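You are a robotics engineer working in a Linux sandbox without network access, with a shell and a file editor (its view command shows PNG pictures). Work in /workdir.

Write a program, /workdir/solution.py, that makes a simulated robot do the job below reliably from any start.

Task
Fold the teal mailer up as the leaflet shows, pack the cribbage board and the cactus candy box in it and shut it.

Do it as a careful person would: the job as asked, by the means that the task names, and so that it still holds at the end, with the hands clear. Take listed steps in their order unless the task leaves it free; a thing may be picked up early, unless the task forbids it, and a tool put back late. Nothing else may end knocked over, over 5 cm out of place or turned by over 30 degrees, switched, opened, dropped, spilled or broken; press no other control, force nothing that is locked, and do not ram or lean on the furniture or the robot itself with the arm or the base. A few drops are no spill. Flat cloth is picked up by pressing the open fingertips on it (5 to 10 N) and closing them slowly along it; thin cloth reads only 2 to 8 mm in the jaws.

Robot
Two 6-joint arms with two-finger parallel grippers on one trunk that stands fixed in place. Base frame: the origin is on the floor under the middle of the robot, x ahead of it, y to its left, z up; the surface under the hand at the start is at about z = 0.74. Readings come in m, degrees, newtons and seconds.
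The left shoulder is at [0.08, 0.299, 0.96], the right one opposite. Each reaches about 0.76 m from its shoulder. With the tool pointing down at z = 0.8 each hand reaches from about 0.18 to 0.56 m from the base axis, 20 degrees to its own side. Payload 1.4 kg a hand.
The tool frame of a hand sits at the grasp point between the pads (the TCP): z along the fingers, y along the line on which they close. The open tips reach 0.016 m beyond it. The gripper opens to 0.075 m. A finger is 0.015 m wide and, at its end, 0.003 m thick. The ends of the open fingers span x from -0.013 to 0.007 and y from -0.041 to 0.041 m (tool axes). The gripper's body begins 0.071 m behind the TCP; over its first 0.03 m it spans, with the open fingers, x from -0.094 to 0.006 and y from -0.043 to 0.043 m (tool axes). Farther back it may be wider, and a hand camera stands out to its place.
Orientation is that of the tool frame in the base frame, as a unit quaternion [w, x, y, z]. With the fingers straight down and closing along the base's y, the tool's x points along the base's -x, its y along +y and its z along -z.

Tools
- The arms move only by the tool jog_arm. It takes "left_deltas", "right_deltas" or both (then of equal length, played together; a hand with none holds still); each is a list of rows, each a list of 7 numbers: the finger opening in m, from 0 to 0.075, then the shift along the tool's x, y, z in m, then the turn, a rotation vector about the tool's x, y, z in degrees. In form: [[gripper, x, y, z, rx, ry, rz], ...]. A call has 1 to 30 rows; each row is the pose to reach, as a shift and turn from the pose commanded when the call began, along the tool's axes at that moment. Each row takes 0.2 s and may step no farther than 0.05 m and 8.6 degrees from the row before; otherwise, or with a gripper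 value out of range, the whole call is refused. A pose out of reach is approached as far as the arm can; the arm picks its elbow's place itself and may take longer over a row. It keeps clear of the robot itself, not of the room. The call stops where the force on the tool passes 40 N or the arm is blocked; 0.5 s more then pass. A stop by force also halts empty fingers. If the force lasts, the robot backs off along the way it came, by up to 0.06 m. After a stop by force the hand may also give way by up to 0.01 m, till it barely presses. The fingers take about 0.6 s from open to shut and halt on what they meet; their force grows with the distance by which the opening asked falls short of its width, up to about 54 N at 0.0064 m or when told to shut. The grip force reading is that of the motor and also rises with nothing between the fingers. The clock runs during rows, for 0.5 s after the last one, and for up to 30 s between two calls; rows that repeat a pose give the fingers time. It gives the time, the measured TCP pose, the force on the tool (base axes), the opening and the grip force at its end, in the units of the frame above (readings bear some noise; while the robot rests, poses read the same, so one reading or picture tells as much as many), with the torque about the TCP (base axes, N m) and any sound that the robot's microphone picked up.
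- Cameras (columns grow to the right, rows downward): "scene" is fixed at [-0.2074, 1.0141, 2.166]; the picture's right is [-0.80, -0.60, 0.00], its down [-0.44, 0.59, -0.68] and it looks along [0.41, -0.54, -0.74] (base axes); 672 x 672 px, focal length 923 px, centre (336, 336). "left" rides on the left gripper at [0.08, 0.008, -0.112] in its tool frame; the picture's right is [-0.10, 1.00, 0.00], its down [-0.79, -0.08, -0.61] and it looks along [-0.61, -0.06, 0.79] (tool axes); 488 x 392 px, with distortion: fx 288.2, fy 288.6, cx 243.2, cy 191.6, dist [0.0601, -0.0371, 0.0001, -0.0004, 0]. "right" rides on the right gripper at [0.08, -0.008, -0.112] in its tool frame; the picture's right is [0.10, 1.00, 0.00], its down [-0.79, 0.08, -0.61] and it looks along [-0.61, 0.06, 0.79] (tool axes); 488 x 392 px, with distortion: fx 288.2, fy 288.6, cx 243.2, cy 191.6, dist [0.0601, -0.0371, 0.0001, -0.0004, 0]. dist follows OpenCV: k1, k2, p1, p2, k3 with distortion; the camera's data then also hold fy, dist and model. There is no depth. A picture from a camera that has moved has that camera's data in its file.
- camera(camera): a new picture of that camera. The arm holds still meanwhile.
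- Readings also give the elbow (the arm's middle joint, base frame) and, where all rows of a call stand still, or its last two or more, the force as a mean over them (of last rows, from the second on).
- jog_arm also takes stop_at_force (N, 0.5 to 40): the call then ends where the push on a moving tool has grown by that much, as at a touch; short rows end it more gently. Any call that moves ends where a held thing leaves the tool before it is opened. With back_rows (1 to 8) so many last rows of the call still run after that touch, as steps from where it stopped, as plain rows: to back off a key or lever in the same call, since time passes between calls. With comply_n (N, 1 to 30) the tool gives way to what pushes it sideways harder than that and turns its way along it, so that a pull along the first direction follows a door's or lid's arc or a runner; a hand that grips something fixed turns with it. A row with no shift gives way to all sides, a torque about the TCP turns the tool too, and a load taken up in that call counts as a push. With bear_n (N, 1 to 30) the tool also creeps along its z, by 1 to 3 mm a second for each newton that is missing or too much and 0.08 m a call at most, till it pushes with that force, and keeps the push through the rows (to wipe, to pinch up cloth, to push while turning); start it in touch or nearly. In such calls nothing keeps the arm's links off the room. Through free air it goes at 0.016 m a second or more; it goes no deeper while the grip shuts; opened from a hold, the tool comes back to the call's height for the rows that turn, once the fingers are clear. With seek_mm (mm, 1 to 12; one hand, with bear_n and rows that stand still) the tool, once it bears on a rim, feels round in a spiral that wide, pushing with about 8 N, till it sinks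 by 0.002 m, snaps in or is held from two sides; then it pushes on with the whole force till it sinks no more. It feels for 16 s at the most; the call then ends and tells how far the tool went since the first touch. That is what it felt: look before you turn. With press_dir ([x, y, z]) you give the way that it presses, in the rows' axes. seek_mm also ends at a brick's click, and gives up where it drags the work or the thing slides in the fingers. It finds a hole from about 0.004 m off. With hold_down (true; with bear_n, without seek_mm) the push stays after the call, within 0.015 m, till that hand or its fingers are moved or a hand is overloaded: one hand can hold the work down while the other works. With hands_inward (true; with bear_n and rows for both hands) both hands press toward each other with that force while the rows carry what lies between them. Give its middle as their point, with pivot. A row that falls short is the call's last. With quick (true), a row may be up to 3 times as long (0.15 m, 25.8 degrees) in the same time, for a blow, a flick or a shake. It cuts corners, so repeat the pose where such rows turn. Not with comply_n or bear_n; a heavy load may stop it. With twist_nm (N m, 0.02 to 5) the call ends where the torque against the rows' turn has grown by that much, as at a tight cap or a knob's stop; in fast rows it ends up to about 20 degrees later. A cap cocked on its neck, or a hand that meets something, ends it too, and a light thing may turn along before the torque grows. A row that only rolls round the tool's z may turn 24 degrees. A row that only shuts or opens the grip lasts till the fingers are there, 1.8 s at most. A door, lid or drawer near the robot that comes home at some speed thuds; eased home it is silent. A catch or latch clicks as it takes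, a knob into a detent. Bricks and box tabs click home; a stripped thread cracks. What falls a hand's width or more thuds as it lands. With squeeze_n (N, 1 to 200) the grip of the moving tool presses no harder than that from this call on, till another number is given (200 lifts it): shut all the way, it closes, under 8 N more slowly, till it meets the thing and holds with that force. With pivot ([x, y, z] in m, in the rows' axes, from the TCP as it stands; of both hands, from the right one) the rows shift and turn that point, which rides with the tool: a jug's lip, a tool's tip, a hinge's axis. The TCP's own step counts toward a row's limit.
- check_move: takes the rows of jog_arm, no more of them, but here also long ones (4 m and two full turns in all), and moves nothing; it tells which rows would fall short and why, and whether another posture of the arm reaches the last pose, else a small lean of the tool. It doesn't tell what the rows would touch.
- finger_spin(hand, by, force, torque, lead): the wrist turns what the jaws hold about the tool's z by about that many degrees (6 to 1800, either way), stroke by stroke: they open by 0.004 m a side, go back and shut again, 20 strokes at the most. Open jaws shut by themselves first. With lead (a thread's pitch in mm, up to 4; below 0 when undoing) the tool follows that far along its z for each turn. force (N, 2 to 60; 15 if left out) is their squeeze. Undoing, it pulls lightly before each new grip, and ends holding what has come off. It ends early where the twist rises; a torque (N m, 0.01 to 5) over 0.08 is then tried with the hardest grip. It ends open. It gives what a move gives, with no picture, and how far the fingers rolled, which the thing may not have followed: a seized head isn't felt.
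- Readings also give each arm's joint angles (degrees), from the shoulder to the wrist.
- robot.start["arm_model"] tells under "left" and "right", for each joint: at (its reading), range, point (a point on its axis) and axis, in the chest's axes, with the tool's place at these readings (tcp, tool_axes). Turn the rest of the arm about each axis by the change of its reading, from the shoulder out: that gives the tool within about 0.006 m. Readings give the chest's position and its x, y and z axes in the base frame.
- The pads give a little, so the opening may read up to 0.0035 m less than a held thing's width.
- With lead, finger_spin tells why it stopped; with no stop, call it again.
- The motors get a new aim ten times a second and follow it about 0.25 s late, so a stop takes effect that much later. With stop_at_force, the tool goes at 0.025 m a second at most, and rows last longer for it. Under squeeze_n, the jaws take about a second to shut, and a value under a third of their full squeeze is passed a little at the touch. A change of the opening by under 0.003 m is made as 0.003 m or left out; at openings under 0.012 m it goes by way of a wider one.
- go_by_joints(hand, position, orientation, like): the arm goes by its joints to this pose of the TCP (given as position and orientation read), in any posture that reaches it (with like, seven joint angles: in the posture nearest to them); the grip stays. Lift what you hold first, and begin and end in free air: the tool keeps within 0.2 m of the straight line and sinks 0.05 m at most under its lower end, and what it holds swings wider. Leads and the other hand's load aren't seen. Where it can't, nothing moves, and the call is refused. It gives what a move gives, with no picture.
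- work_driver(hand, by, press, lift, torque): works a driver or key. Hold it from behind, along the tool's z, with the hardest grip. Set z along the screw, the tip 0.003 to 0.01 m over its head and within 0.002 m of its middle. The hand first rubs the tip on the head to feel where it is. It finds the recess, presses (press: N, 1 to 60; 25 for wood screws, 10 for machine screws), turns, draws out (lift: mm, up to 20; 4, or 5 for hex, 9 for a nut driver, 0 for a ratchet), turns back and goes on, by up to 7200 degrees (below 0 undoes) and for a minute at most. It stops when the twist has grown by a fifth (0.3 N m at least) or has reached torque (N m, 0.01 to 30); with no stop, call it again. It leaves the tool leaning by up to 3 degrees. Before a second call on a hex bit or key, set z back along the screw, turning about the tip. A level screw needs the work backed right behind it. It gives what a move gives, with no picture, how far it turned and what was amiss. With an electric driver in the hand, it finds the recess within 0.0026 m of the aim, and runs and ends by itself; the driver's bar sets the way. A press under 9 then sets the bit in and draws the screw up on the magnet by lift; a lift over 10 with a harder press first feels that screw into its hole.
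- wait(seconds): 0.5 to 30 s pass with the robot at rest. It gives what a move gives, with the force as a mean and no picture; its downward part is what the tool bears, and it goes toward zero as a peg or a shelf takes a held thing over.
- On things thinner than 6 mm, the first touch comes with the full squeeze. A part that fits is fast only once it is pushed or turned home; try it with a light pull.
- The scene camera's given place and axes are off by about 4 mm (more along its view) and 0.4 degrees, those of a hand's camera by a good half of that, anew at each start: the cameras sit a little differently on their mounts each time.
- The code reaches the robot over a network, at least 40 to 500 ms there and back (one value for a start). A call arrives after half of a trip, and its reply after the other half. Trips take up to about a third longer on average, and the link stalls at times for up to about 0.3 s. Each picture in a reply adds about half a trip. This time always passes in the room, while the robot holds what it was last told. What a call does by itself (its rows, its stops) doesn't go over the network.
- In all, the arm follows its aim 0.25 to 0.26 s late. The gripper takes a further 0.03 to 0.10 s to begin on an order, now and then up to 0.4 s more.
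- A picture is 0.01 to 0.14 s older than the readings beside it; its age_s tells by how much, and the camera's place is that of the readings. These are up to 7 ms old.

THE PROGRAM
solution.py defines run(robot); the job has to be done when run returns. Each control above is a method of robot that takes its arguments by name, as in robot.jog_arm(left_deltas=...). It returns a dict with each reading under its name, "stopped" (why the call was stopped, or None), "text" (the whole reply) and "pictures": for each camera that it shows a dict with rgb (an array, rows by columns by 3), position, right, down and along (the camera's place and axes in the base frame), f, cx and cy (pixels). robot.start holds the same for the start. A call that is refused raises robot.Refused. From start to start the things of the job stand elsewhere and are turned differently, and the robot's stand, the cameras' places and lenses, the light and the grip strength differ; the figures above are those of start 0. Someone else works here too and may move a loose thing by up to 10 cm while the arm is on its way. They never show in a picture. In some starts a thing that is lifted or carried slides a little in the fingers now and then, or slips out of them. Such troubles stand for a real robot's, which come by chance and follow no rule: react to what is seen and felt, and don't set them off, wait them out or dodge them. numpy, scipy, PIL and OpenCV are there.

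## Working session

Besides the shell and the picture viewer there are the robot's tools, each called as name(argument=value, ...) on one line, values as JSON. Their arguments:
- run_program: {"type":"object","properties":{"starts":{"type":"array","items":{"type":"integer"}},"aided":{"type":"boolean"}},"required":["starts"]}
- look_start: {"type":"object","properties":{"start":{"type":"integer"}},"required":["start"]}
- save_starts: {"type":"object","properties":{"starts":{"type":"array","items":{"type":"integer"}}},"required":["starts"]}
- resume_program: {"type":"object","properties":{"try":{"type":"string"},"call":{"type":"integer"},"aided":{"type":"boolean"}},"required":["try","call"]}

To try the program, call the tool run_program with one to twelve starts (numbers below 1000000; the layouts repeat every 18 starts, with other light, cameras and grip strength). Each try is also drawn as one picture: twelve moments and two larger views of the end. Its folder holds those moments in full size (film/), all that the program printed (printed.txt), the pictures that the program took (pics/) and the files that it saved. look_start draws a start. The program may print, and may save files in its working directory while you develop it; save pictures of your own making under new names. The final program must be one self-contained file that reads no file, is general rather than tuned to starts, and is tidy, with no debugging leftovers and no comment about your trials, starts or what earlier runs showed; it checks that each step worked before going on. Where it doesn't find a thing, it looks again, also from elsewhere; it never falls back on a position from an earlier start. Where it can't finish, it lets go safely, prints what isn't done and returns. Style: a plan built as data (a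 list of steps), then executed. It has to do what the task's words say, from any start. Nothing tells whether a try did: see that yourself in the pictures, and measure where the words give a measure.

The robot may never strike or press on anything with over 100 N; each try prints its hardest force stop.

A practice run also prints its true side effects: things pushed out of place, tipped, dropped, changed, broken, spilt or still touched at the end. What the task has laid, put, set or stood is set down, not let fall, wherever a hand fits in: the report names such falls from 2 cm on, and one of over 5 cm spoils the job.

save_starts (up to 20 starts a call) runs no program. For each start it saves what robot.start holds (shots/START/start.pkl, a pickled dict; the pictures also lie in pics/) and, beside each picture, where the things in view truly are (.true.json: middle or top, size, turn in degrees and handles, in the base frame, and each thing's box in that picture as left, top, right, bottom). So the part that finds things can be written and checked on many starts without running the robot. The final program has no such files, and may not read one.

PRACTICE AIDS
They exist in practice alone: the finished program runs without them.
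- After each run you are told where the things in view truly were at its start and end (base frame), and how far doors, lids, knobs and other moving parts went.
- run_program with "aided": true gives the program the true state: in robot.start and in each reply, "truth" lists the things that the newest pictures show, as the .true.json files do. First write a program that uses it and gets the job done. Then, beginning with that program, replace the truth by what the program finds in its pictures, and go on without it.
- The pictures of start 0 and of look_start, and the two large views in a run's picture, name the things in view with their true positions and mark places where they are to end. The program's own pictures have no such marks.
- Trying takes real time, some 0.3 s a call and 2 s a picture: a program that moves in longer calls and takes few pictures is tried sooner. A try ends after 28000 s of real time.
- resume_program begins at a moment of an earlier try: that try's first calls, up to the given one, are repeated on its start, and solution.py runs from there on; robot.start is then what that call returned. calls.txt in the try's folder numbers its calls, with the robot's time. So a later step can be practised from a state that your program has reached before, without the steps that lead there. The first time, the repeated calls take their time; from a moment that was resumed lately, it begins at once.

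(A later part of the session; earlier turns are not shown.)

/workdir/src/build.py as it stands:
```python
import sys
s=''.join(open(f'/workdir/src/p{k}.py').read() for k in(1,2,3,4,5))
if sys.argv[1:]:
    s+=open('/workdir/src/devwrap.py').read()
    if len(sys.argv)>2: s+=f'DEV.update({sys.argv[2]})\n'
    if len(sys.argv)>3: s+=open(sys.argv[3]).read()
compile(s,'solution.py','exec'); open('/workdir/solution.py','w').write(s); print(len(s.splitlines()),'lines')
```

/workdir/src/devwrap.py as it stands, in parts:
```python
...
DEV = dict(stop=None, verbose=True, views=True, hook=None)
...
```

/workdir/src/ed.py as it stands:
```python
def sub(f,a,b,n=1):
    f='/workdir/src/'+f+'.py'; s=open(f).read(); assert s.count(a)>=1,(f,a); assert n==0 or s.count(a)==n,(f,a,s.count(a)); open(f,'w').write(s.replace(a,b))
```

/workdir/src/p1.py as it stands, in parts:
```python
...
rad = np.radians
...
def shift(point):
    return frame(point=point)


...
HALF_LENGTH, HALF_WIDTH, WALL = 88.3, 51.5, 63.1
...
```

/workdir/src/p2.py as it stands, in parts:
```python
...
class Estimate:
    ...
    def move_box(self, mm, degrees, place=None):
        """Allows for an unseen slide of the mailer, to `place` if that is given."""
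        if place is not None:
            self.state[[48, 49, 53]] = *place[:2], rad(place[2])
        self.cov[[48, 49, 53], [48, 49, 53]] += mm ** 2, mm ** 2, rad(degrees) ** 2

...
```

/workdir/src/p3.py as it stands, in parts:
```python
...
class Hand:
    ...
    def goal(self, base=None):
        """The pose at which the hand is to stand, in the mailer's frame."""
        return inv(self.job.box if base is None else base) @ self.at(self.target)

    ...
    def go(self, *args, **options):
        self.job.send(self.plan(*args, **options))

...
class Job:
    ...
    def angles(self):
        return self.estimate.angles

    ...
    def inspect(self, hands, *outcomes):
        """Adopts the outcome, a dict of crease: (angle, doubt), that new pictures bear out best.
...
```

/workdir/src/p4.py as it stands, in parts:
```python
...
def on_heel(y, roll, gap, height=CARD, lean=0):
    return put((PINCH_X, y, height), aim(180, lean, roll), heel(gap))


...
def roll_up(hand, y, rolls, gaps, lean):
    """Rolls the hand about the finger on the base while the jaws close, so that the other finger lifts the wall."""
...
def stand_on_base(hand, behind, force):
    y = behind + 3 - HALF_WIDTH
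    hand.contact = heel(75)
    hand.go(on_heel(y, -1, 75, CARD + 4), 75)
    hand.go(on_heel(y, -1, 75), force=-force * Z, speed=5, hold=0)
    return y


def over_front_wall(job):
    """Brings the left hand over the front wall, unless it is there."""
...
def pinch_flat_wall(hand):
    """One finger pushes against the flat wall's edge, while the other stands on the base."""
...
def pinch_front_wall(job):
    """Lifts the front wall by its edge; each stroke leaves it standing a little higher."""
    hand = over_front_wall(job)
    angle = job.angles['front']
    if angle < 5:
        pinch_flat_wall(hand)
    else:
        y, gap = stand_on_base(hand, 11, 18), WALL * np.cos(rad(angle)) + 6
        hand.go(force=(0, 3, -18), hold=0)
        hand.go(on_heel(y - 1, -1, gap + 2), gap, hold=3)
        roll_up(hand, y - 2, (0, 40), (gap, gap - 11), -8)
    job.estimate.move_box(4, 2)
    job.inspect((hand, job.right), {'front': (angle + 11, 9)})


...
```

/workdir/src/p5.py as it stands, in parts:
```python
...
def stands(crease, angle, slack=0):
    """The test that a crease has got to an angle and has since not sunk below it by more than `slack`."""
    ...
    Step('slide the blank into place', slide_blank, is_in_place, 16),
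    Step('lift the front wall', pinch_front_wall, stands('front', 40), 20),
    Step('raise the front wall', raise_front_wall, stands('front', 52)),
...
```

```bash
cd /workdir; sed -n 150,200p src/devwrap.py; cat > src/h_pinch.py <<'EOF'
def _hook(job):
    v = DEV['v']; hand = job.left; angle = job.angles['front']
    if v == 'fresh':
        hand.go(shift(70 * Z) @ hand.goal()); pinch_front_wall(job)
    elif v == 'flat':
        over_front_wall(job); pinch_flat_wall(hand)
        job.estimate.move_box(4, 2); job.inspect((hand, job.right), {'front': (angle + 11, 9)})
    else:
        behind, extra, closing, push = v
        over_front_wall(job)
        y, gap = stand_on_base(hand, behind, 18), WALL * np.cos(rad(angle)) + extra
        hand.go(force=(0, push, -18), hold=0)
        hand.go(on_heel(y - 1, -1, gap + 2), gap, hold=3)
        roll_up(hand, y - 2, (0, 40), (gap, gap - closing), -8)
        job.estimate.move_box(4, 2); job.inspect((hand, job.right), {'front': (angle + 11, 9)})
DEV['hook'] = _hook
EOF
python3 src/build.py dev "v='flat'" src/h_pinch.py
```

```text
        _log(f"resumed at {d['n']} mismatch {abs(_key(d['reading']) - _key(robot.start)).sum():.1f}"); job = _unpack(d, robot)
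    else:
        job = Job(robot)
        for t in robot.start.get('truth', []): _S['truth'][t['name']] = t
    try:
        if DEV['hook']: DEV['hook'](job); ckpt(job, 'hook done')
        else:
            left = work(job); attempt(clear_hands, job); ckpt(job, 'END')
            _print('not done: ' + left[0].name if left else 'DONE')
    except _Stop: _print('stopped')
    except Exception: _log(_tb.format_exc()); _print(_tb.format_exc()[-600:])
    _print(_state(job))
2472 lines
```

resume_program(try="116_start31", call=160, aided=true)

```text
start 31: the program ran to its end; ended at 189 s after 27 calls; force stops 0; side effects: none; picture: runs/118_start31/film.png
truly, at the start (base frame, m): teal mailer middle [0.426, -0.079, 0.741], turned -61.0 degrees; cribbage board middle [0.692, 0.246, 0.748], turned -132.0 degrees; teal mailer inside top [0.43, -0.077, 0.743], turned -61.0 degrees; cactus candy box middle [0.417, -0.363, 0.749], turned 53.0 degrees; teal mailer right front ear middle [0.407, -0.213, 0.741], turned to -0.0 degrees (shut 90.0, open 0.0); teal mailer front wall middle [0.354, -0.119, 0.741], turned to 0.0 degrees (shut 90.0, open 0.0); teal mailer right outer wall middle [0.484, -0.184, 0.741], turned to -0.0 degrees (shut 90.0, open 0.0); teal mailer right wall top middle [0.501, -0.215, 0.741], turned to -0.0 degrees (shut 90.0, open 0.0); teal mailer left front ear middle [0.303, -0.025, 0.741], turned to -0.0 degrees (shut 90.0, open 0.0); teal mailer right inner wall middle [0.518, -0.245, 0.741], turned to -0.0 degrees (shut 90.0, open 0.0); teal mailer right back ear middle [0.55, -0.134, 0.741], turned to 0.0 degrees (shut 90.0, open 0.0); teal mailer back wall middle [0.499, -0.039, 0.741], turned to -0.0 degrees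 (shut 90.0, open 0.0); teal mailer left outer wall middle [0.368, 0.026, 0.741], turned to -0.0 degrees (shut 90.0, open 0.0); teal mailer left wall top middle [0.351, 0.056, 0.741], turned to -0.0 degrees (shut 90.0, open 0.0); teal mailer left back ear middle [0.445, 0.054, 0.741], turned to 0.0 degrees (shut 90.0, open 0.0); teal mailer left inner wall middle [0.335, 0.086, 0.741], turned to -0.0 degrees (shut 90.0, open 0.0)
truly, at the end (base frame, m): teal mailer middle [0.407, 0.074, 0.742], turned -66.0 degrees; teal mailer inside top [0.411, 0.076, 0.743], turned -66.0 degrees; cactus candy box middle [0.336, -0.408, 0.749], turned 29.0 degrees; teal mailer front wall middle [0.332, 0.04, 0.747], turned to 10.4 degrees (shut 90.0, open 0.0); teal mailer left front ear middle [0.289, 0.138, 0.747], turned to 0.0 degrees (shut 90.0, open 0.0); teal mailer left outer wall middle [0.357, 0.183, 0.742], turned to 0.0 degrees (shut 90.0, open 0.0); teal mailer right front ear middle [0.378, -0.058, 0.747], turned to 0.1 degrees (shut 90.0, open 0.0); teal mailer right outer wall middle [0.457, -0.035, 0.742], turned to 0.1 degrees (shut 90.0, open 0.0); teal mailer back wall middle [0.483, 0.108, 0.742], turned to 0.0 degrees (shut 90.0, open 0.0); teal mailer right wall top middle [0.471, -0.067, 0.742], turned to 0.1 degrees (shut 90.0, open 0.0); teal mailer right back ear middle [0.526, 0.01, 0.742], turned to 0.1 degrees (shut 90.0, open 0.0); teal mailer right inner wall middle [0.485, -0.098, 0.742], turned to -0.0 degrees (shut 90.0, open 0.0); teal mailer lid middle [0.557, 0.142, 0.742], turned to -0.0 degrees (shut 90.0, open 0.0); teal mailer right lid wing middle [0.598, 0.051, 0.742], turned to 0.0 degrees (shut 90.0, open 0.0); teal mailer tuck flap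 middle [0.628, 0.174, 0.742], turned to 0.0 degrees (shut 90.0, open 0.0); mailer leaflet middle [0.669, -0.336, 0.873], turned -92.0 degrees
truly, parts that move: teal mailer right front ear turns from 90 (shut) to 0 (open) degrees: -0 at the start, -0 to 0.1 on the way, 0.1 at the end; teal mailer front wall turns from 90 (shut) to 0 (open) degrees: 0 at the start, 0 to 31.4 on the way, 10.4 at the end; teal mailer right outer wall turns from 90 (shut) to 0 (open) degrees: -0 at the start, -0 to 0.3 on the way, 0.1 at the end; teal mailer right wall top turns from 90 (shut) to 0 (open) degrees: -0 at the start, -0 to 0.2 on the way, 0.1 at the end; teal mailer left front ear turns from 90 (shut) to 0 (open) degrees: -0 at the start, -0 to -0 on the way, 0 at the end; teal mailer right inner wall turns from 90 (shut) to 0 (open) degrees: -0 at the start, -0 to -0 on the way, -0 at the end; teal mailer right back ear turns from 90 (shut) to 0 (open) degrees: 0 at the start, 0 to 0.1 on the way, 0.1 at the end; teal mailer back wall turns from 90 (shut) to 0 (open) degrees: -0 at the start, -0 to -0 on the way, 0 at the end
box[400 75 -65] err[-7 1 1] fr=11
```

```bash
cd /workdir; W=200 ./lg 118_start31 0 999; python3 src/build.py dev "v='fresh'" src/h_pinch.py
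```

```text
resumed at 160 mismatch 0.5
  CHECK1 {'stopped': 'None', 'text': 'every row is in reach', 'every row is in reach': '', 'truth': "[{'name': 'teal mailer', 'centre': [0.392, 0.067, 0.742], 'size': [0.176, 0.103,", 'pictures': '{}'
162 pinch_flat_wall |l[-24 -121 5] e[1 0 1] F[0 -1 0] g75.1/0 M[392 67 -65 0] fr=6
163 LOOK l 62/70 l[0 0 0] box[386 67 -64] err[-6 0 1] fr=6
165 pinch_flat_wall |l[-24 -121 -1] e[1 0 0] F[-1 0 3] g75.1/0 
167 pinch_flat_wall |l[-25 -103 -1] e[0 2 0] F[-1 -2 2] g75.1/0 M[401 70 -65 0] 
169 pinch_flat_wall |l[-26 -42 -3] e[-1 -4 -5] F[2 -1 14] g75.1/0 
171 pinch_flat_wall |l[-26 -39 -2] e[-1 -1 -4] F[2 -4 14] g74.8/0 
173 pinch_flat_wall |l[-26 -39 -2] e[-1 -1 -4] F[2 -4 13] g69.7/6 
175 roll_up |l[-26 -30 -2] e[-1 -1 -5] F[2 -4 15] g67.7/4 fr=17
177 roll_up |l[-26 -29 -3] e[-1 0 -6] F[1 -5 15] g64.9/2 M[404 72 -65 0] fr=26
179 roll_up |l[-26 -28 -4] e[-1 1 -6] F[1 -5 14] g62.2/2 fr=31
181 roll_up |l[-25 -32 1] e[0 -4 -2] F[2 0 7] g62.6/4 fr=10
183 roll_up |l[-25 -36 2] e[0 -5 -2] F[2 0 7] g74.5/0 M[407 74 -65 0] 
185 roll_up |l[-25 -31 10] e[0 -1 -1] F[1 1 0] g74.5/0 
187 LOOK lr 252/262 l[1 -11 0] r[4 -7 0] box[400 75 -65] err[-7 1 1] fr=11
  inspect fr17>11 252/262
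== hook done | call 187 t=188 real=14 cpu=2 chk=2 | box[400 75 -65] err[-7 1 1] fr=11
2472 lines
```

resume_program(try="116_start31", call=160, aided=true)

```text
start 31: the program ran to its end; ended at 190 s after 30 calls; force stops 0; side effects: none; picture: runs/119_start31/film.png
truly, at the start (base frame, m): teal mailer middle [0.426, -0.079, 0.741], turned -61.0 degrees; cribbage board middle [0.692, 0.246, 0.748], turned -132.0 degrees; teal mailer inside top [0.43, -0.077, 0.743], turned -61.0 degrees; cactus candy box middle [0.417, -0.363, 0.749], turned 53.0 degrees; teal mailer right front ear middle [0.407, -0.213, 0.741], turned to -0.0 degrees (shut 90.0, open 0.0); teal mailer front wall middle [0.354, -0.119, 0.741], turned to 0.0 degrees (shut 90.0, open 0.0); teal mailer right outer wall middle [0.484, -0.184, 0.741], turned to -0.0 degrees (shut 90.0, open 0.0); teal mailer right wall top middle [0.501, -0.215, 0.741], turned to -0.0 degrees (shut 90.0, open 0.0); teal mailer left front ear middle [0.303, -0.025, 0.741], turned to -0.0 degrees (shut 90.0, open 0.0); teal mailer right inner wall middle [0.518, -0.245, 0.741], turned to -0.0 degrees (shut 90.0, open 0.0); teal mailer right back ear middle [0.55, -0.134, 0.741], turned to 0.0 degrees (shut 90.0, open 0.0); teal mailer back wall middle [0.499, -0.039, 0.741], turned to -0.0 degrees (shut 90.0, open 0.0); teal mailer left outer wall middle [0.368, 0.026, 0.741], turned to -0.0 degrees (shut 90.0, open 0.0); teal mailer left wall top middle [0.351, 0.056, 0.741], turned to -0.0 degrees (shut 90.0, open 0.0); teal mailer left back ear middle [0.445, 0.054, 0.741], turned to 0.0 degrees (shut 90.0, open 0.0); teal mailer left inner wall middle [0.335, 0.086, 0.741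], turned to -0.0 degrees (shut 90.0, open 0.0)
truly, at the end (base frame, m): teal mailer middle [0.395, 0.069, 0.742], turned -65.0 degrees; teal mailer inside top [0.399, 0.07, 0.743], turned -65.0 degrees; cactus candy box middle [0.336, -0.408, 0.749], turned 29.0 degrees; teal mailer front wall middle [0.32, 0.034, 0.745], turned to 6.0 degrees (shut 90.0, open 0.0); teal mailer left front ear middle [0.276, 0.132, 0.745], turned to 0.0 degrees (shut 90.0, open 0.0); teal mailer left outer wall middle [0.344, 0.177, 0.742], turned to 0.1 degrees (shut 90.0, open 0.0); teal mailer right front ear middle [0.367, -0.063, 0.745], turned to 0.2 degrees (shut 90.0, open 0.0); teal mailer back wall middle [0.47, 0.104, 0.742], turned to 0.0 degrees (shut 90.0, open 0.0); teal mailer right outer wall middle [0.446, -0.04, 0.742], turned to 0.2 degrees (shut 90.0, open 0.0); teal mailer right wall top middle [0.46, -0.072, 0.742], turned to 0.1 degrees (shut 90.0, open 0.0); teal mailer right back ear middle [0.514, 0.006, 0.742], turned to 0.1 degrees (shut 90.0, open 0.0); teal mailer right inner wall middle [0.475, -0.103, 0.742], turned to -0.0 degrees (shut 90.0, open 0.0); teal mailer lid middle [0.544, 0.138, 0.742], turned to -0.0 degrees (shut 90.0, open 0.0); teal mailer right lid wing middle [0.586, 0.047, 0.742], turned to 0.0 degrees (shut 90.0, open 0.0); teal mailer tuck flap middle [0.614, 0.171, 0.742], turned to 0.0 degrees (shut 90.0, open 0.0); mailer leaflet middle [0.669, -0.336, 0.873], turned -92.0 degrees
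truly, parts that move: teal mailer right front ear turns from 90 (shut) to 0 (open) degrees: -0 at the start, -0 to 0.2 on the way, 0.2 at the end; teal mailer front wall turns from 90 (shut) to 0 (open) degrees: 0 at the start, 0 to 16.7 on the way, 6 at the end; teal mailer right outer wall turns from 90 (shut) to 0 (open) degrees: -0 at the start, -0 to 0.2 on the way, 0.2 at the end; teal mailer right wall top turns from 90 (shut) to 0 (open) degrees: -0 at the start, -0 to 0.1 on the way, 0.1 at the end; teal mailer left front ear turns from 90 (shut) to 0 (open) degrees: -0 at the start, -0 to -0 on the way, 0 at the end; teal mailer right inner wall turns from 90 (shut) to 0 (open) degrees: -0 at the start, -0 to -0 on the way, -0 at the end; teal mailer right back ear turns from 90 (shut) to 0 (open) degrees: 0 at the start, 0 to 0.1 on the way, 0.1 at the end; teal mailer back wall turns from 90 (shut) to 0 (open) degrees: -0 at the start, -0 to -0 on the way, 0 at the end
box[388 69 -65] err[-7 -0 0] fr=7
```

```bash
cd /workdir; W=200 ./lg 119_start31 0 999; python3 src/build.py dev "v=(11,9,11,3)" src/h_pinch.py
```

```text
resumed at 160 mismatch 0.5
  CHECK1 {'stopped': 'None', 'text': 'every row is in reach', 'every row is in reach': '', 'truth': "[{'name': 'teal mailer', 'centre': [0.392, 0.067, 0.742], 'size': [0.176, 0.103,", 'pictures': '{}'
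162 _hook |l[-24 -42 82] e[1 1 1] F[0 1 0] g75.1/0 M[392 67 -65 0] fr=6
164 over_front_wall |l[-24 -41 63] e[1 -1 3] F[1 0 1] g75.1/0 
165 LOOK l 107/119 l[0 0 1] box[386 67 -65] err[-6 0 0] fr=6
167 over_front_wall |l[-25 -40 29] e[0 0 -1] F[0 0 0] g75.1/0 
168 LOOK l 81/98 l[0 0 0] box[386 68 -65] err[-6 1 0] fr=6
170 stand_on_base |l[-25 -38 7] e[0 0 0] F[0 0 0] g75.1/0 
172 stand_on_base |l[-28 -41 -2] e[-3 -4 -5] F[2 0 17] g75.1/0 
174 pinch_front_wall |l[-29 -39 -1] e[-4 -1 -4] F[2 -2 17] g74.8/0 
176 pinch_front_wall |l[-29 -39 -1] e[-4 -2 -4] F[2 -4 18] g70.0/8 
178 roll_up |l[-29 -42 -1] e[-4 -2 -4] F[1 -2 14] g66.0/5 fr=17
180 roll_up |l[-29 -40 -3] e[-5 0 -4] F[2 -2 14] g62.6/0 M[395 68 -65 0] fr=6
182 roll_up |l[-29 -38 -5] e[-4 2 -5] F[2 -2 14] g58.5/0 
184 roll_up |l[-28 -41 1] e[-3 -4 -1] F[2 1 8] g59.2/0 
186 roll_up |l[-28 -48 3] e[-3 -6 -1] F[2 0 6] g74.8/0 
188 roll_up |l[-28 -42 10] e[-3 -1 -1] F[1 0 -1] g75.1/0 
190 LOOK lr 245/261 l[0 -3 0] r[1 -2 0] box[388 69 -65] err[-7 0 0] fr=7
  inspect fr17>7 245/261
== hook done | call 190 t=190 real=14 cpu=2 chk=2 | box[388 69 -65] err[-7 0 0] fr=7
2472 lines
```

resume_program(try="116_start31", call=160, aided=true)

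```text
start 31: the program ran to its end; ended at 186 s after 22 calls; force stops 0; side effects: none; picture: runs/120_start31/film.png
truly, at the start (base frame, m): teal mailer middle [0.426, -0.079, 0.741], turned -61.0 degrees; cribbage board middle [0.692, 0.246, 0.748], turned -132.0 degrees; teal mailer inside top [0.43, -0.077, 0.743], turned -61.0 degrees; cactus candy box middle [0.417, -0.363, 0.749], turned 53.0 degrees; teal mailer right front ear middle [0.407, -0.213, 0.741], turned to -0.0 degrees (shut 90.0, open 0.0); teal mailer front wall middle [0.354, -0.119, 0.741], turned to 0.0 degrees (shut 90.0, open 0.0); teal mailer right outer wall middle [0.484, -0.184, 0.741], turned to -0.0 degrees (shut 90.0, open 0.0); teal mailer right wall top middle [0.501, -0.215, 0.741], turned to -0.0 degrees (shut 90.0, open 0.0); teal mailer left front ear middle [0.303, -0.025, 0.741], turned to -0.0 degrees (shut 90.0, open 0.0); teal mailer right inner wall middle [0.518, -0.245, 0.741], turned to -0.0 degrees (shut 90.0, open 0.0); teal mailer right back ear middle [0.55, -0.134, 0.741], turned to 0.0 degrees (shut 90.0, open 0.0); teal mailer back wall middle [0.499, -0.039, 0.741], turned to -0.0 degrees (shut 90.0, open 0.0); teal mailer left outer wall middle [0.368, 0.026, 0.741], turned to -0.0 degrees (shut 90.0, open 0.0); teal mailer left wall top middle [0.351, 0.056, 0.741], turned to -0.0 degrees (shut 90.0, open 0.0); teal mailer left back ear middle [0.445, 0.054, 0.741], turned to 0.0 degrees (shut 90.0, open 0.0); teal mailer left inner wall middle [0.335, 0.086, 0.741], turned to -0.0 degrees (shut 90.0, open 0.0)
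truly, at the end (base frame, m): teal mailer middle [0.394, 0.068, 0.742], turned -65.0 degrees; teal mailer inside top [0.398, 0.07, 0.743], turned -65.0 degrees; cactus candy box middle [0.336, -0.408, 0.749], turned 29.0 degrees; teal mailer front wall middle [0.319, 0.033, 0.745], turned to 5.7 degrees (shut 90.0, open 0.0); teal mailer left front ear middle [0.275, 0.131, 0.744], turned to 0.0 degrees (shut 90.0, open 0.0); teal mailer left outer wall middle [0.343, 0.177, 0.742], turned to 0.1 degrees (shut 90.0, open 0.0); teal mailer right front ear middle [0.366, -0.064, 0.745], turned to 0.1 degrees (shut 90.0, open 0.0); teal mailer back wall middle [0.469, 0.104, 0.742], turned to 0.0 degrees (shut 90.0, open 0.0); teal mailer right outer wall middle [0.445, -0.04, 0.742], turned to 0.1 degrees (shut 90.0, open 0.0); teal mailer right wall top middle [0.46, -0.072, 0.742], turned to 0.1 degrees (shut 90.0, open 0.0); teal mailer right back ear middle [0.513, 0.005, 0.742], turned to 0.1 degrees (shut 90.0, open 0.0); teal mailer right inner wall middle [0.474, -0.103, 0.742], turned to -0.0 degrees (shut 90.0, open 0.0); teal mailer lid middle [0.543, 0.138, 0.742], turned to -0.0 degrees (shut 90.0, open 0.0); teal mailer right lid wing middle [0.585, 0.047, 0.742], turned to 0.0 degrees (shut 90.0, open 0.0); teal mailer tuck flap middle [0.613, 0.171, 0.742], turned to 0.0 degrees (shut 90.0, open 0.0); mailer leaflet middle [0.669, -0.336, 0.873], turned -92.0 degrees
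truly, parts that move: teal mailer right front ear turns from 90 (shut) to 0 (open) degrees: -0 at the start, -0 to 0.1 on the way, 0.1 at the end; teal mailer front wall turns from 90 (shut) to 0 (open) degrees: 0 at the start, 0 to 17.9 on the way, 5.7 at the end; teal mailer right outer wall turns from 90 (shut) to 0 (open) degrees: -0 at the start, -0 to 0.2 on the way, 0.1 at the end; teal mailer right wall top turns from 90 (shut) to 0 (open) degrees: -0 at the start, -0 to 0.1 on the way, 0.1 at the end; teal mailer left front ear turns from 90 (shut) to 0 (open) degrees: -0 at the start, -0 to -0 on the way, 0 at the end; teal mailer right inner wall turns from 90 (shut) to 0 (open) degrees: -0 at the start, -0 to -0 on the way, -0 at the end; teal mailer right back ear turns from 90 (shut) to 0 (open) degrees: 0 at the start, 0 to 0.1 on the way, 0.1 at the end; teal mailer back wall turns from 90 (shut) to 0 (open) degrees: -0 at the start, -0 to -0 on the way, 0 at the end
box[387 69 -65] err[-7 1 0] fr=7
```

```bash
cd /workdir; W=200 ./lg 120_start31 0 999; python3 src/build.py dev "v=(14,6,11,6)" src/h_pinch.py
```

```text
resumed at 160 mismatch 0.5
  CHECK1 {'stopped': 'None', 'text': 'every row is in reach', 'every row is in reach': '', 'truth': "[{'name': 'teal mailer', 'centre': [0.392, 0.067, 0.742], 'size': [0.176, 0.103,", 'pictures': '{}'
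162 stand_on_base |l[-25 -39 5] e[0 -1 -1] F[0 1 1] g75.1/0 M[392 67 -65 0] fr=6
164 stand_on_base |l[-29 -42 -2] e[-4 -5 -5] F[3 0 15] g75.1/0 
166 _hook |l[-29 -40 -1] e[-4 -2 -4] F[2 -2 16] g74.8/0 
168 _hook |l[-29 -39 -1] e[-4 -1 -4] F[1 -2 15] g72.4/4 
170 roll_up |l[-29 -41 -2] e[-4 -1 -4] F[2 -1 13] g67.3/2 fr=18
172 roll_up |l[-30 -37 -3] e[-5 2 -5] F[0 -3 13] g62.6/0 fr=6
174 roll_up |l[-29 -36 -6] e[-4 4 -6] F[2 -2 15] g60.9/0 
176 roll_up |l[-28 -39 0] e[-3 -4 -2] F[2 1 6] g61.5/0 
178 roll_up |l[-28 -44 2] e[-3 -5 -2] F[1 0 8] g74.8/0 
180 roll_up |l[-25 -37 10] e[0 0 -1] F[1 0 0] g75.1/0 
182 LOOK lr 245/256 l[1 -2 0] r[1 -1 0] box[387 69 -65] err[-7 1 0] fr=7
  inspect fr17>7 245/256
== hook done | call 182 t=185 real=11 cpu=1 chk=1 | box[387 69 -65] err[-7 1 0] fr=7
2472 lines
```

resume_program(try="116_start31", call=160, aided=true)

```text
start 31: the program ran to its end; ended at 185 s after 22 calls; force stops 0; side effects: none; picture: runs/121_start31/film.png
truly, at the start (base frame, m): teal mailer middle [0.426, -0.079, 0.741], turned -61.0 degrees; cribbage board middle [0.692, 0.246, 0.748], turned -132.0 degrees; teal mailer inside top [0.43, -0.077, 0.743], turned -61.0 degrees; cactus candy box middle [0.417, -0.363, 0.749], turned 53.0 degrees; teal mailer right front ear middle [0.407, -0.213, 0.741], turned to -0.0 degrees (shut 90.0, open 0.0); teal mailer front wall middle [0.354, -0.119, 0.741], turned to 0.0 degrees (shut 90.0, open 0.0); teal mailer right outer wall middle [0.484, -0.184, 0.741], turned to -0.0 degrees (shut 90.0, open 0.0); teal mailer right wall top middle [0.501, -0.215, 0.741], turned to -0.0 degrees (shut 90.0, open 0.0); teal mailer left front ear middle [0.303, -0.025, 0.741], turned to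 -0.0 degrees (shut 90.0, open 0.0); teal mailer right inner wall middle [0.518, -0.245, 0.741], turned to -0.0 degrees (shut 90.0, open 0.0); teal mailer right back ear middle [0.55, -0.134, 0.741], turned to 0.0 degrees (shut 90.0, open 0.0); teal mailer back wall middle [0.499, -0.039, 0.741], turned to -0.0 degrees (shut 90.0, open 0.0); teal mailer left outer wall middle [0.368, 0.026, 0.741], turned to -0.0 degrees (shut 90.0, open 0.0); teal mailer left wall top middle [0.351, 0.056, 0.741], turned to -0.0 degrees (shut 90.0, open 0.0); teal mailer left back ear middle [0.445, 0.054, 0.741], turned to 0.0 degrees (shut 90.0, open 0.0); teal mailer left inner wall middle [0.335, 0.086, 0.741], turned to -0.0 degrees (shut 90.0, open 0.0)
truly, at the end (base frame, m): teal mailer middle [0.403, 0.073, 0.742], turned -65.0 degrees; teal mailer inside top [0.406, 0.075, 0.743], turned -65.0 degrees; cactus candy box middle [0.336, -0.408, 0.749], turned 29.0 degrees; teal mailer front wall middle [0.328, 0.039, 0.746], turned to 7.7 degrees (shut 90.0, open 0.0); teal mailer left front ear middle [0.284, 0.137, 0.746], turned to 0.0 degrees (shut 90.0, open 0.0); teal mailer left outer wall middle [0.353, 0.183, 0.742], turned to 0.2 degrees (shut 90.0, open 0.0); teal mailer right front ear middle [0.374, -0.058, 0.746], turned to 0.1 degrees (shut 90.0, open 0.0); teal mailer right outer wall middle [0.453, -0.036, 0.742], turned to 0.2 degrees (shut 90.0, open 0.0); teal mailer back wall middle [0.478, 0.108, 0.742], turned to -0.0 degrees (shut 90.0, open 0.0); teal mailer right wall top middle [0.467, -0.067, 0.742], turned to 0.0 degrees (shut 90.0, open 0.0); teal mailer right back ear middle [0.522, 0.01, 0.742], turned to 0.1 degrees (shut 90.0, open 0.0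); teal mailer right inner wall middle [0.481, -0.098, 0.742], turned to -0.1 degrees (shut 90.0, open 0.0); teal mailer lid middle [0.552, 0.142, 0.742], turned to -0.0 degrees (shut 90.0, open 0.0); teal mailer right lid wing middle [0.594, 0.051, 0.742], turned to 0.1 degrees (shut 90.0, open 0.0); teal mailer tuck flap middle [0.623, 0.174, 0.742], turned to 0.0 degrees (shut 90.0, open 0.0); mailer leaflet middle [0.669, -0.336, 0.873], turned -92.0 degrees
truly, parts that move: teal mailer right front ear turns from 90 (shut) to 0 (open) degrees: -0 at the start, -0 to 0.1 on the way, 0.1 at the end; teal mailer front wall turns from 90 (shut) to 0 (open) degrees: 0 at the start, 0 to 29.2 on the way, 7.7 at the end; teal mailer right outer wall turns from 90 (shut) to 0 (open) degrees: -0 at the start, -0 to 0.4 on the way, 0.2 at the end; teal mailer right wall top turns from 90 (shut) to 0 (open) degrees: -0 at the start, -0 to 0.1 on the way, 0 at the end; teal mailer left front ear turns from 90 (shut) to 0 (open) degrees: -0 at the start, -0 to -0 on the way, 0 at the end; teal mailer right inner wall turns from 90 (shut) to 0 (open) degrees: -0 at the start, -0.1 to -0 on the way, -0.1 at the end; teal mailer right back ear turns from 90 (shut) to 0 (open) degrees: 0 at the start, 0 to 0.1 on the way, 0.1 at the end; teal mailer back wall turns from 90 (shut) to 0 (open) degrees: -0 at the start, -0 to -0 on the way, -0 at the end
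box[396 74 -65] err[-7 1 0] fr=9
```

```bash
cd /workdir; W=200 ./lg 121_start31 0 999
```

```text
resumed at 160 mismatch 0.5
  CHECK1 {'stopped': 'None', 'text': 'every row is in reach', 'every row is in reach': '', 'truth': "[{'name': 'teal mailer', 'centre': [0.392, 0.067, 0.742], 'size': [0.176, 0.103,", 'pictures': '{}'
162 stand_on_base |l[-26 -35 6] e[-1 -1 -1] F[-1 0 0] g75.1/0 M[393 67 -65 0] fr=6
164 stand_on_base |l[-28 -40 -2] e[-3 -5 -5] F[2 -1 15] g75.1/0 
166 _hook |l[-29 -35 -1] e[-4 -1 -4] F[2 -6 17] g74.5/0 
168 _hook |l[-30 -34 -1] e[-5 -1 -4] F[2 -5 15] g69.7/7 
170 roll_up |l[-30 -36 -2] e[-5 1 -4] F[2 -4 12] g64.9/8 M[397 70 -65 0] fr=21
172 roll_up |l[-30 -34 -3] e[-5 3 -5] F[1 -5 13] g62.6/3 fr=29
174 roll_up |l[-31 -33 -6] e[-7 4 -6] F[1 -5 15] g58.1/0 M[401 72 -65 0] fr=8
176 roll_up |l[-29 -37 -1] e[-4 -5 -2] F[1 1 8] g59.2/0 
178 roll_up |l[-30 -43 2] e[-5 -5 -2] F[0 0 5] g74.8/0 
180 roll_up |l[-24 -36 10] e[1 0 -1] F[1 0 -1] g75.1/0 
182 LOOK lr 242/256 l[2 -12 0] r[4 -9 0] box[396 74 -65] err[-7 1 0] fr=9
  inspect fr17>9 244/256
== hook done | call 182 t=185 real=12 cpu=1 chk=2 | box[396 74 -65] err[-7 1 0] fr=9
```

```bash
cd /workdir; python3 - <<'EOF'
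exec(open('/workdir/src/ed.py').read())
sub('p4', '''    """Lifts the front wall by its edge; each stroke leaves it standing a little higher."""
    hand = over_front_wall(job)
    angle = job.angles['front']
    if angle < 5:
        pinch_flat_wall(hand)
    else:
        y, gap = stand_on_base(hand, 11, 18), WALL * np.cos(rad(angle)) + 6
        hand.go(force=(0, 3, -18), hold=0)
''', '''    """Lifts the front wall by its edge. Each stroke leaves it higher; after one that slips, the next is firmer."""
    hand = over_front_wall(job)
    angle, push = job.angles['front'], 6 if job.firmly else 3
    if angle < 2 * push - 1:
        pinch_flat_wall(hand)
    else:
        y, gap = stand_on_base(hand, 8 + push, 18), WALL * np.cos(rad(angle)) + 6
        hand.go(force=(0, push, -18), hold=0)
''')
sub('p4', '''    job.inspect((hand, job.right), {'front': (angle + 11, 9)})
''', '''    job.inspect((hand, job.right), {'front': (angle + 11, 9)})
    job.firmly = job.angles['front'] < angle + 2.5 and not job.firmly
''')
EOF
grep -n "class Job" -A22 src/p3.py
```

```text
360:class Job:
361-    """The robot, what is known of the scene, and the ways to move and to look that all steps share."""
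362-
363-    def __init__(self, robot):
364-        self.robot, self.reading, self.sounds = robot, robot.start, ''
365-        self.random = np.random.default_rng(0)
366-        self.estimate = Estimate()
367-        self.hands = {side: Hand(self, name, side) for name, side in (('left', -1), ('right', 1))}
368-        self.left, self.right = self.hands.values()
369-        self.items = {item.name: item for item in (Item('cribbage board', (115, 42, 17), pale_wood),
370-                                                   Item('candy box', (95, 55, 19), pink))}
371-        self.room = Room()
372-        self.done = set()
373-
374-    @property
375-    def box(self):
376-        return self.estimate.box
377-
378-    @property
379-    def angles(self):
380-        return self.estimate.angles
381-
382-    @property
```

```bash
cd /workdir; python3 - <<'EOF'
exec(open('/workdir/src/ed.py').read())
sub('p4', '''    if angle < 2 * push - 1:
''', '''    if angle < (11 if job.firmly else 5):
''')
sub('p3', '''        self.done = set()
''', '''        self.done, self.firmly = set(), False
''')
sub('p5', "stands('front', 40), 20)", "stands('front', 40), 30)")
EOF
python3 src/build.py dev "stop='make the front'"
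```

```text
2457 lines
```

resume_program(try="116_start31", call=160, aided=true)

```text
start 31: the program ran to its end; ended at 390 s after 239 calls; force stops 0; side effects: none; picture: runs/122_start31/film.png
truly, at the start (base frame, m): teal mailer middle [0.426, -0.079, 0.741], turned -61.0 degrees; cribbage board middle [0.692, 0.246, 0.748], turned -132.0 degrees; teal mailer inside top [0.43, -0.077, 0.743], turned -61.0 degrees; cactus candy box middle [0.417, -0.363, 0.749], turned 53.0 degrees; teal mailer right front ear middle [0.407, -0.213, 0.741], turned to -0.0 degrees (shut 90.0, open 0.0); teal mailer front wall middle [0.354, -0.119, 0.741], turned to 0.0 degrees (shut 90.0, open 0.0); teal mailer right outer wall middle [0.484, -0.184, 0.741], turned to -0.0 degrees (shut 90.0, open 0.0); teal mailer right wall top middle [0.501, -0.215, 0.741], turned to -0.0 degrees (shut 90.0, open 0.0); teal mailer left front ear middle [0.303, -0.025, 0.741], turned to -0.0 degrees (shut 90.0, open 0.0); teal mailer right inner wall middle [0.518, -0.245, 0.741], turned to -0.0 degrees (shut 90.0, open 0.0); teal mailer right back ear middle [0.55, -0.134, 0.741], turned to 0.0 degrees (shut 90.0, open 0.0); teal mailer back wall middle [0.499, -0.039, 0.741], turned to -0.0 degrees (shut 90.0, open 0.0); teal mailer left outer wall middle [0.368, 0.026, 0.741], turned to -0.0 degrees (shut 90.0, open 0.0); teal mailer left wall top middle [0.351, 0.056, 0.741], turned to -0.0 degrees (shut 90.0, open 0.0); teal mailer left back ear middle [0.445, 0.054, 0.741], turned to 0.0 degrees (shut 90.0, open 0.0); teal mailer left inner wall middle [0.335, 0.086, 0.741], turned to -0.0 degrees (shut 90.0, open 0.0)
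truly, at the end (base frame, m): teal mailer middle [0.411, 0.084, 0.742], turned -65.0 degrees; teal mailer inside top [0.415, 0.086, 0.743], turned -65.0 degrees; cactus candy box middle [0.336, -0.408, 0.749], turned 29.0 degrees; teal mailer front wall middle [0.35, 0.056, 0.769], turned to 59.2 degrees (shut 90.0, open 0.0); teal mailer left front ear middle [0.305, 0.154, 0.768], turned to 0.0 degrees (shut 90.0, open 0.0); teal mailer right front ear middle [0.396, -0.041, 0.768], turned to 0.0 degrees (shut 90.0, open 0.0); teal mailer left outer wall middle [0.361, 0.193, 0.742], turned to 0.1 degrees (shut 90.0, open 0.0); teal mailer back wall middle [0.487, 0.119, 0.741], turned to 0.2 degrees (shut 90.0, open 0.0); teal mailer right outer wall middle [0.462, -0.025, 0.742], turned to 0.1 degrees (shut 90.0, open 0.0); teal mailer right wall top middle [0.476, -0.056, 0.742], turned to -0.0 degrees (shut 90.0, open 0.0); teal mailer right back ear middle [0.53, 0.021, 0.742], turned to 0.4 degrees (shut 90.0, open 0.0); teal mailer right inner wall middle [0.49, -0.087, 0.742], turned to -0.1 degrees (shut 90.0, open 0.0); teal mailer lid middle [0.56, 0.153, 0.742], turned to 0.2 degrees (shut 90.0, open 0.0); teal mailer left lid wing middle [0.518, 0.244, 0.742], turned to 0.2 degrees (shut 90.0, open 0.0); teal mailer right lid wing middle [0.602, 0.063, 0.742], turned to 0.2 degrees (shut 90.0, open 0.0); teal mailer tuck flap middle [0.631, 0.186, 0.742], turned to 0.0 degrees (shut 90.0, open 0.0)
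truly, parts that move: teal mailer right front ear turns from 90 (shut) to 0 (open) degrees: -0 at the start, -0 to 0.1 on the way, 0 at the end; teal mailer front wall turns from 90 (shut) to 0 (open) degrees: 0 at the start, 0 to 109.9 on the way, 59.2 at the end; teal mailer right outer wall turns from 90 (shut) to 0 (open) degrees: -0 at the start, -0 to 0.8 on the way, 0.1 at the end; teal mailer right wall top turns from 90 (shut) to 0 (open) degrees: -0 at the start, -0 to 0.2 on the way, -0 at the end; teal mailer left front ear turns from 90 (shut) to 0 (open) degrees: -0 at the start, -0 to -0 on the way, 0 at the end; teal mailer right inner wall turns from 90 (shut) to 0 (open) degrees: -0 at the start, -0.1 to -0 on the way, -0.1 at the end; teal mailer right back ear turns from 90 (shut) to 0 (open) degrees: 0 at the start, 0 to 0.4 on the way, 0.4 at the end; teal mailer back wall turns from 90 (shut) to 0 (open) degrees: -0 at the start, -0 to 0.2 on the way, 0.2 at the end
stopped
box[405 85 -65] err[-6 1 0] fr=60
```

```bash
cd /workdir; grep "^==" runs/122_start31/log.txt
```

```text
== lift the front wall | call 160 t=164 real=0 cpu=1 chk=0 | box[386 67 -64] err[-6 0 1] fr=6
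== lift the front wall | call 182 t=184 real=11 cpu=2 chk=1 | box[388 70 -65] err[-7 1 0] fr=7
== lift the front wall | call 209 t=208 real=25 cpu=3 chk=4 | box[403 77 -65] err[-7 1 1] fr=7
== lift the front wall | call 231 t=229 real=37 cpu=4 chk=5 | box[405 79 -65] err[-7 1 1] fr=7
== slide the blank into place | call 258 t=253 real=51 cpu=5 chk=7 | box[419 85 -66] err[-7 1 1] fr=10
== lift the front wall | call 279 t=274 real=64 cpu=7 chk=9 | box[376 63 -64] err[-7 1 -0] fr=10
== lift the front wall | call 309 t=303 real=81 cpu=8 chk=11 | box[380 65 -64] err[-7 -0 -0] fr=12
== lift the front wall | call 331 t=324 real=94 cpu=9 chk=13 | box[389 72 -65] err[-6 0 0] fr=24
== lift the front wall | call 355 t=346 real=107 cpu=10 chk=15 | box[393 74 -65] err[-6 0 0] fr=32
== raise the front wall | call 377 t=367 real=119 cpu=11 chk=17 | box[394 77 -65] err[-7 1 1] fr=41
== make the front wall stay up | call 399 t=389 real=134 cpu=12 chk=18 | box[405 85 -65] err[-6 1 0] fr=60
```

```bash
cd /workdir; python3 src/build.py dev "halt=12"
```

```text
2457 lines
```

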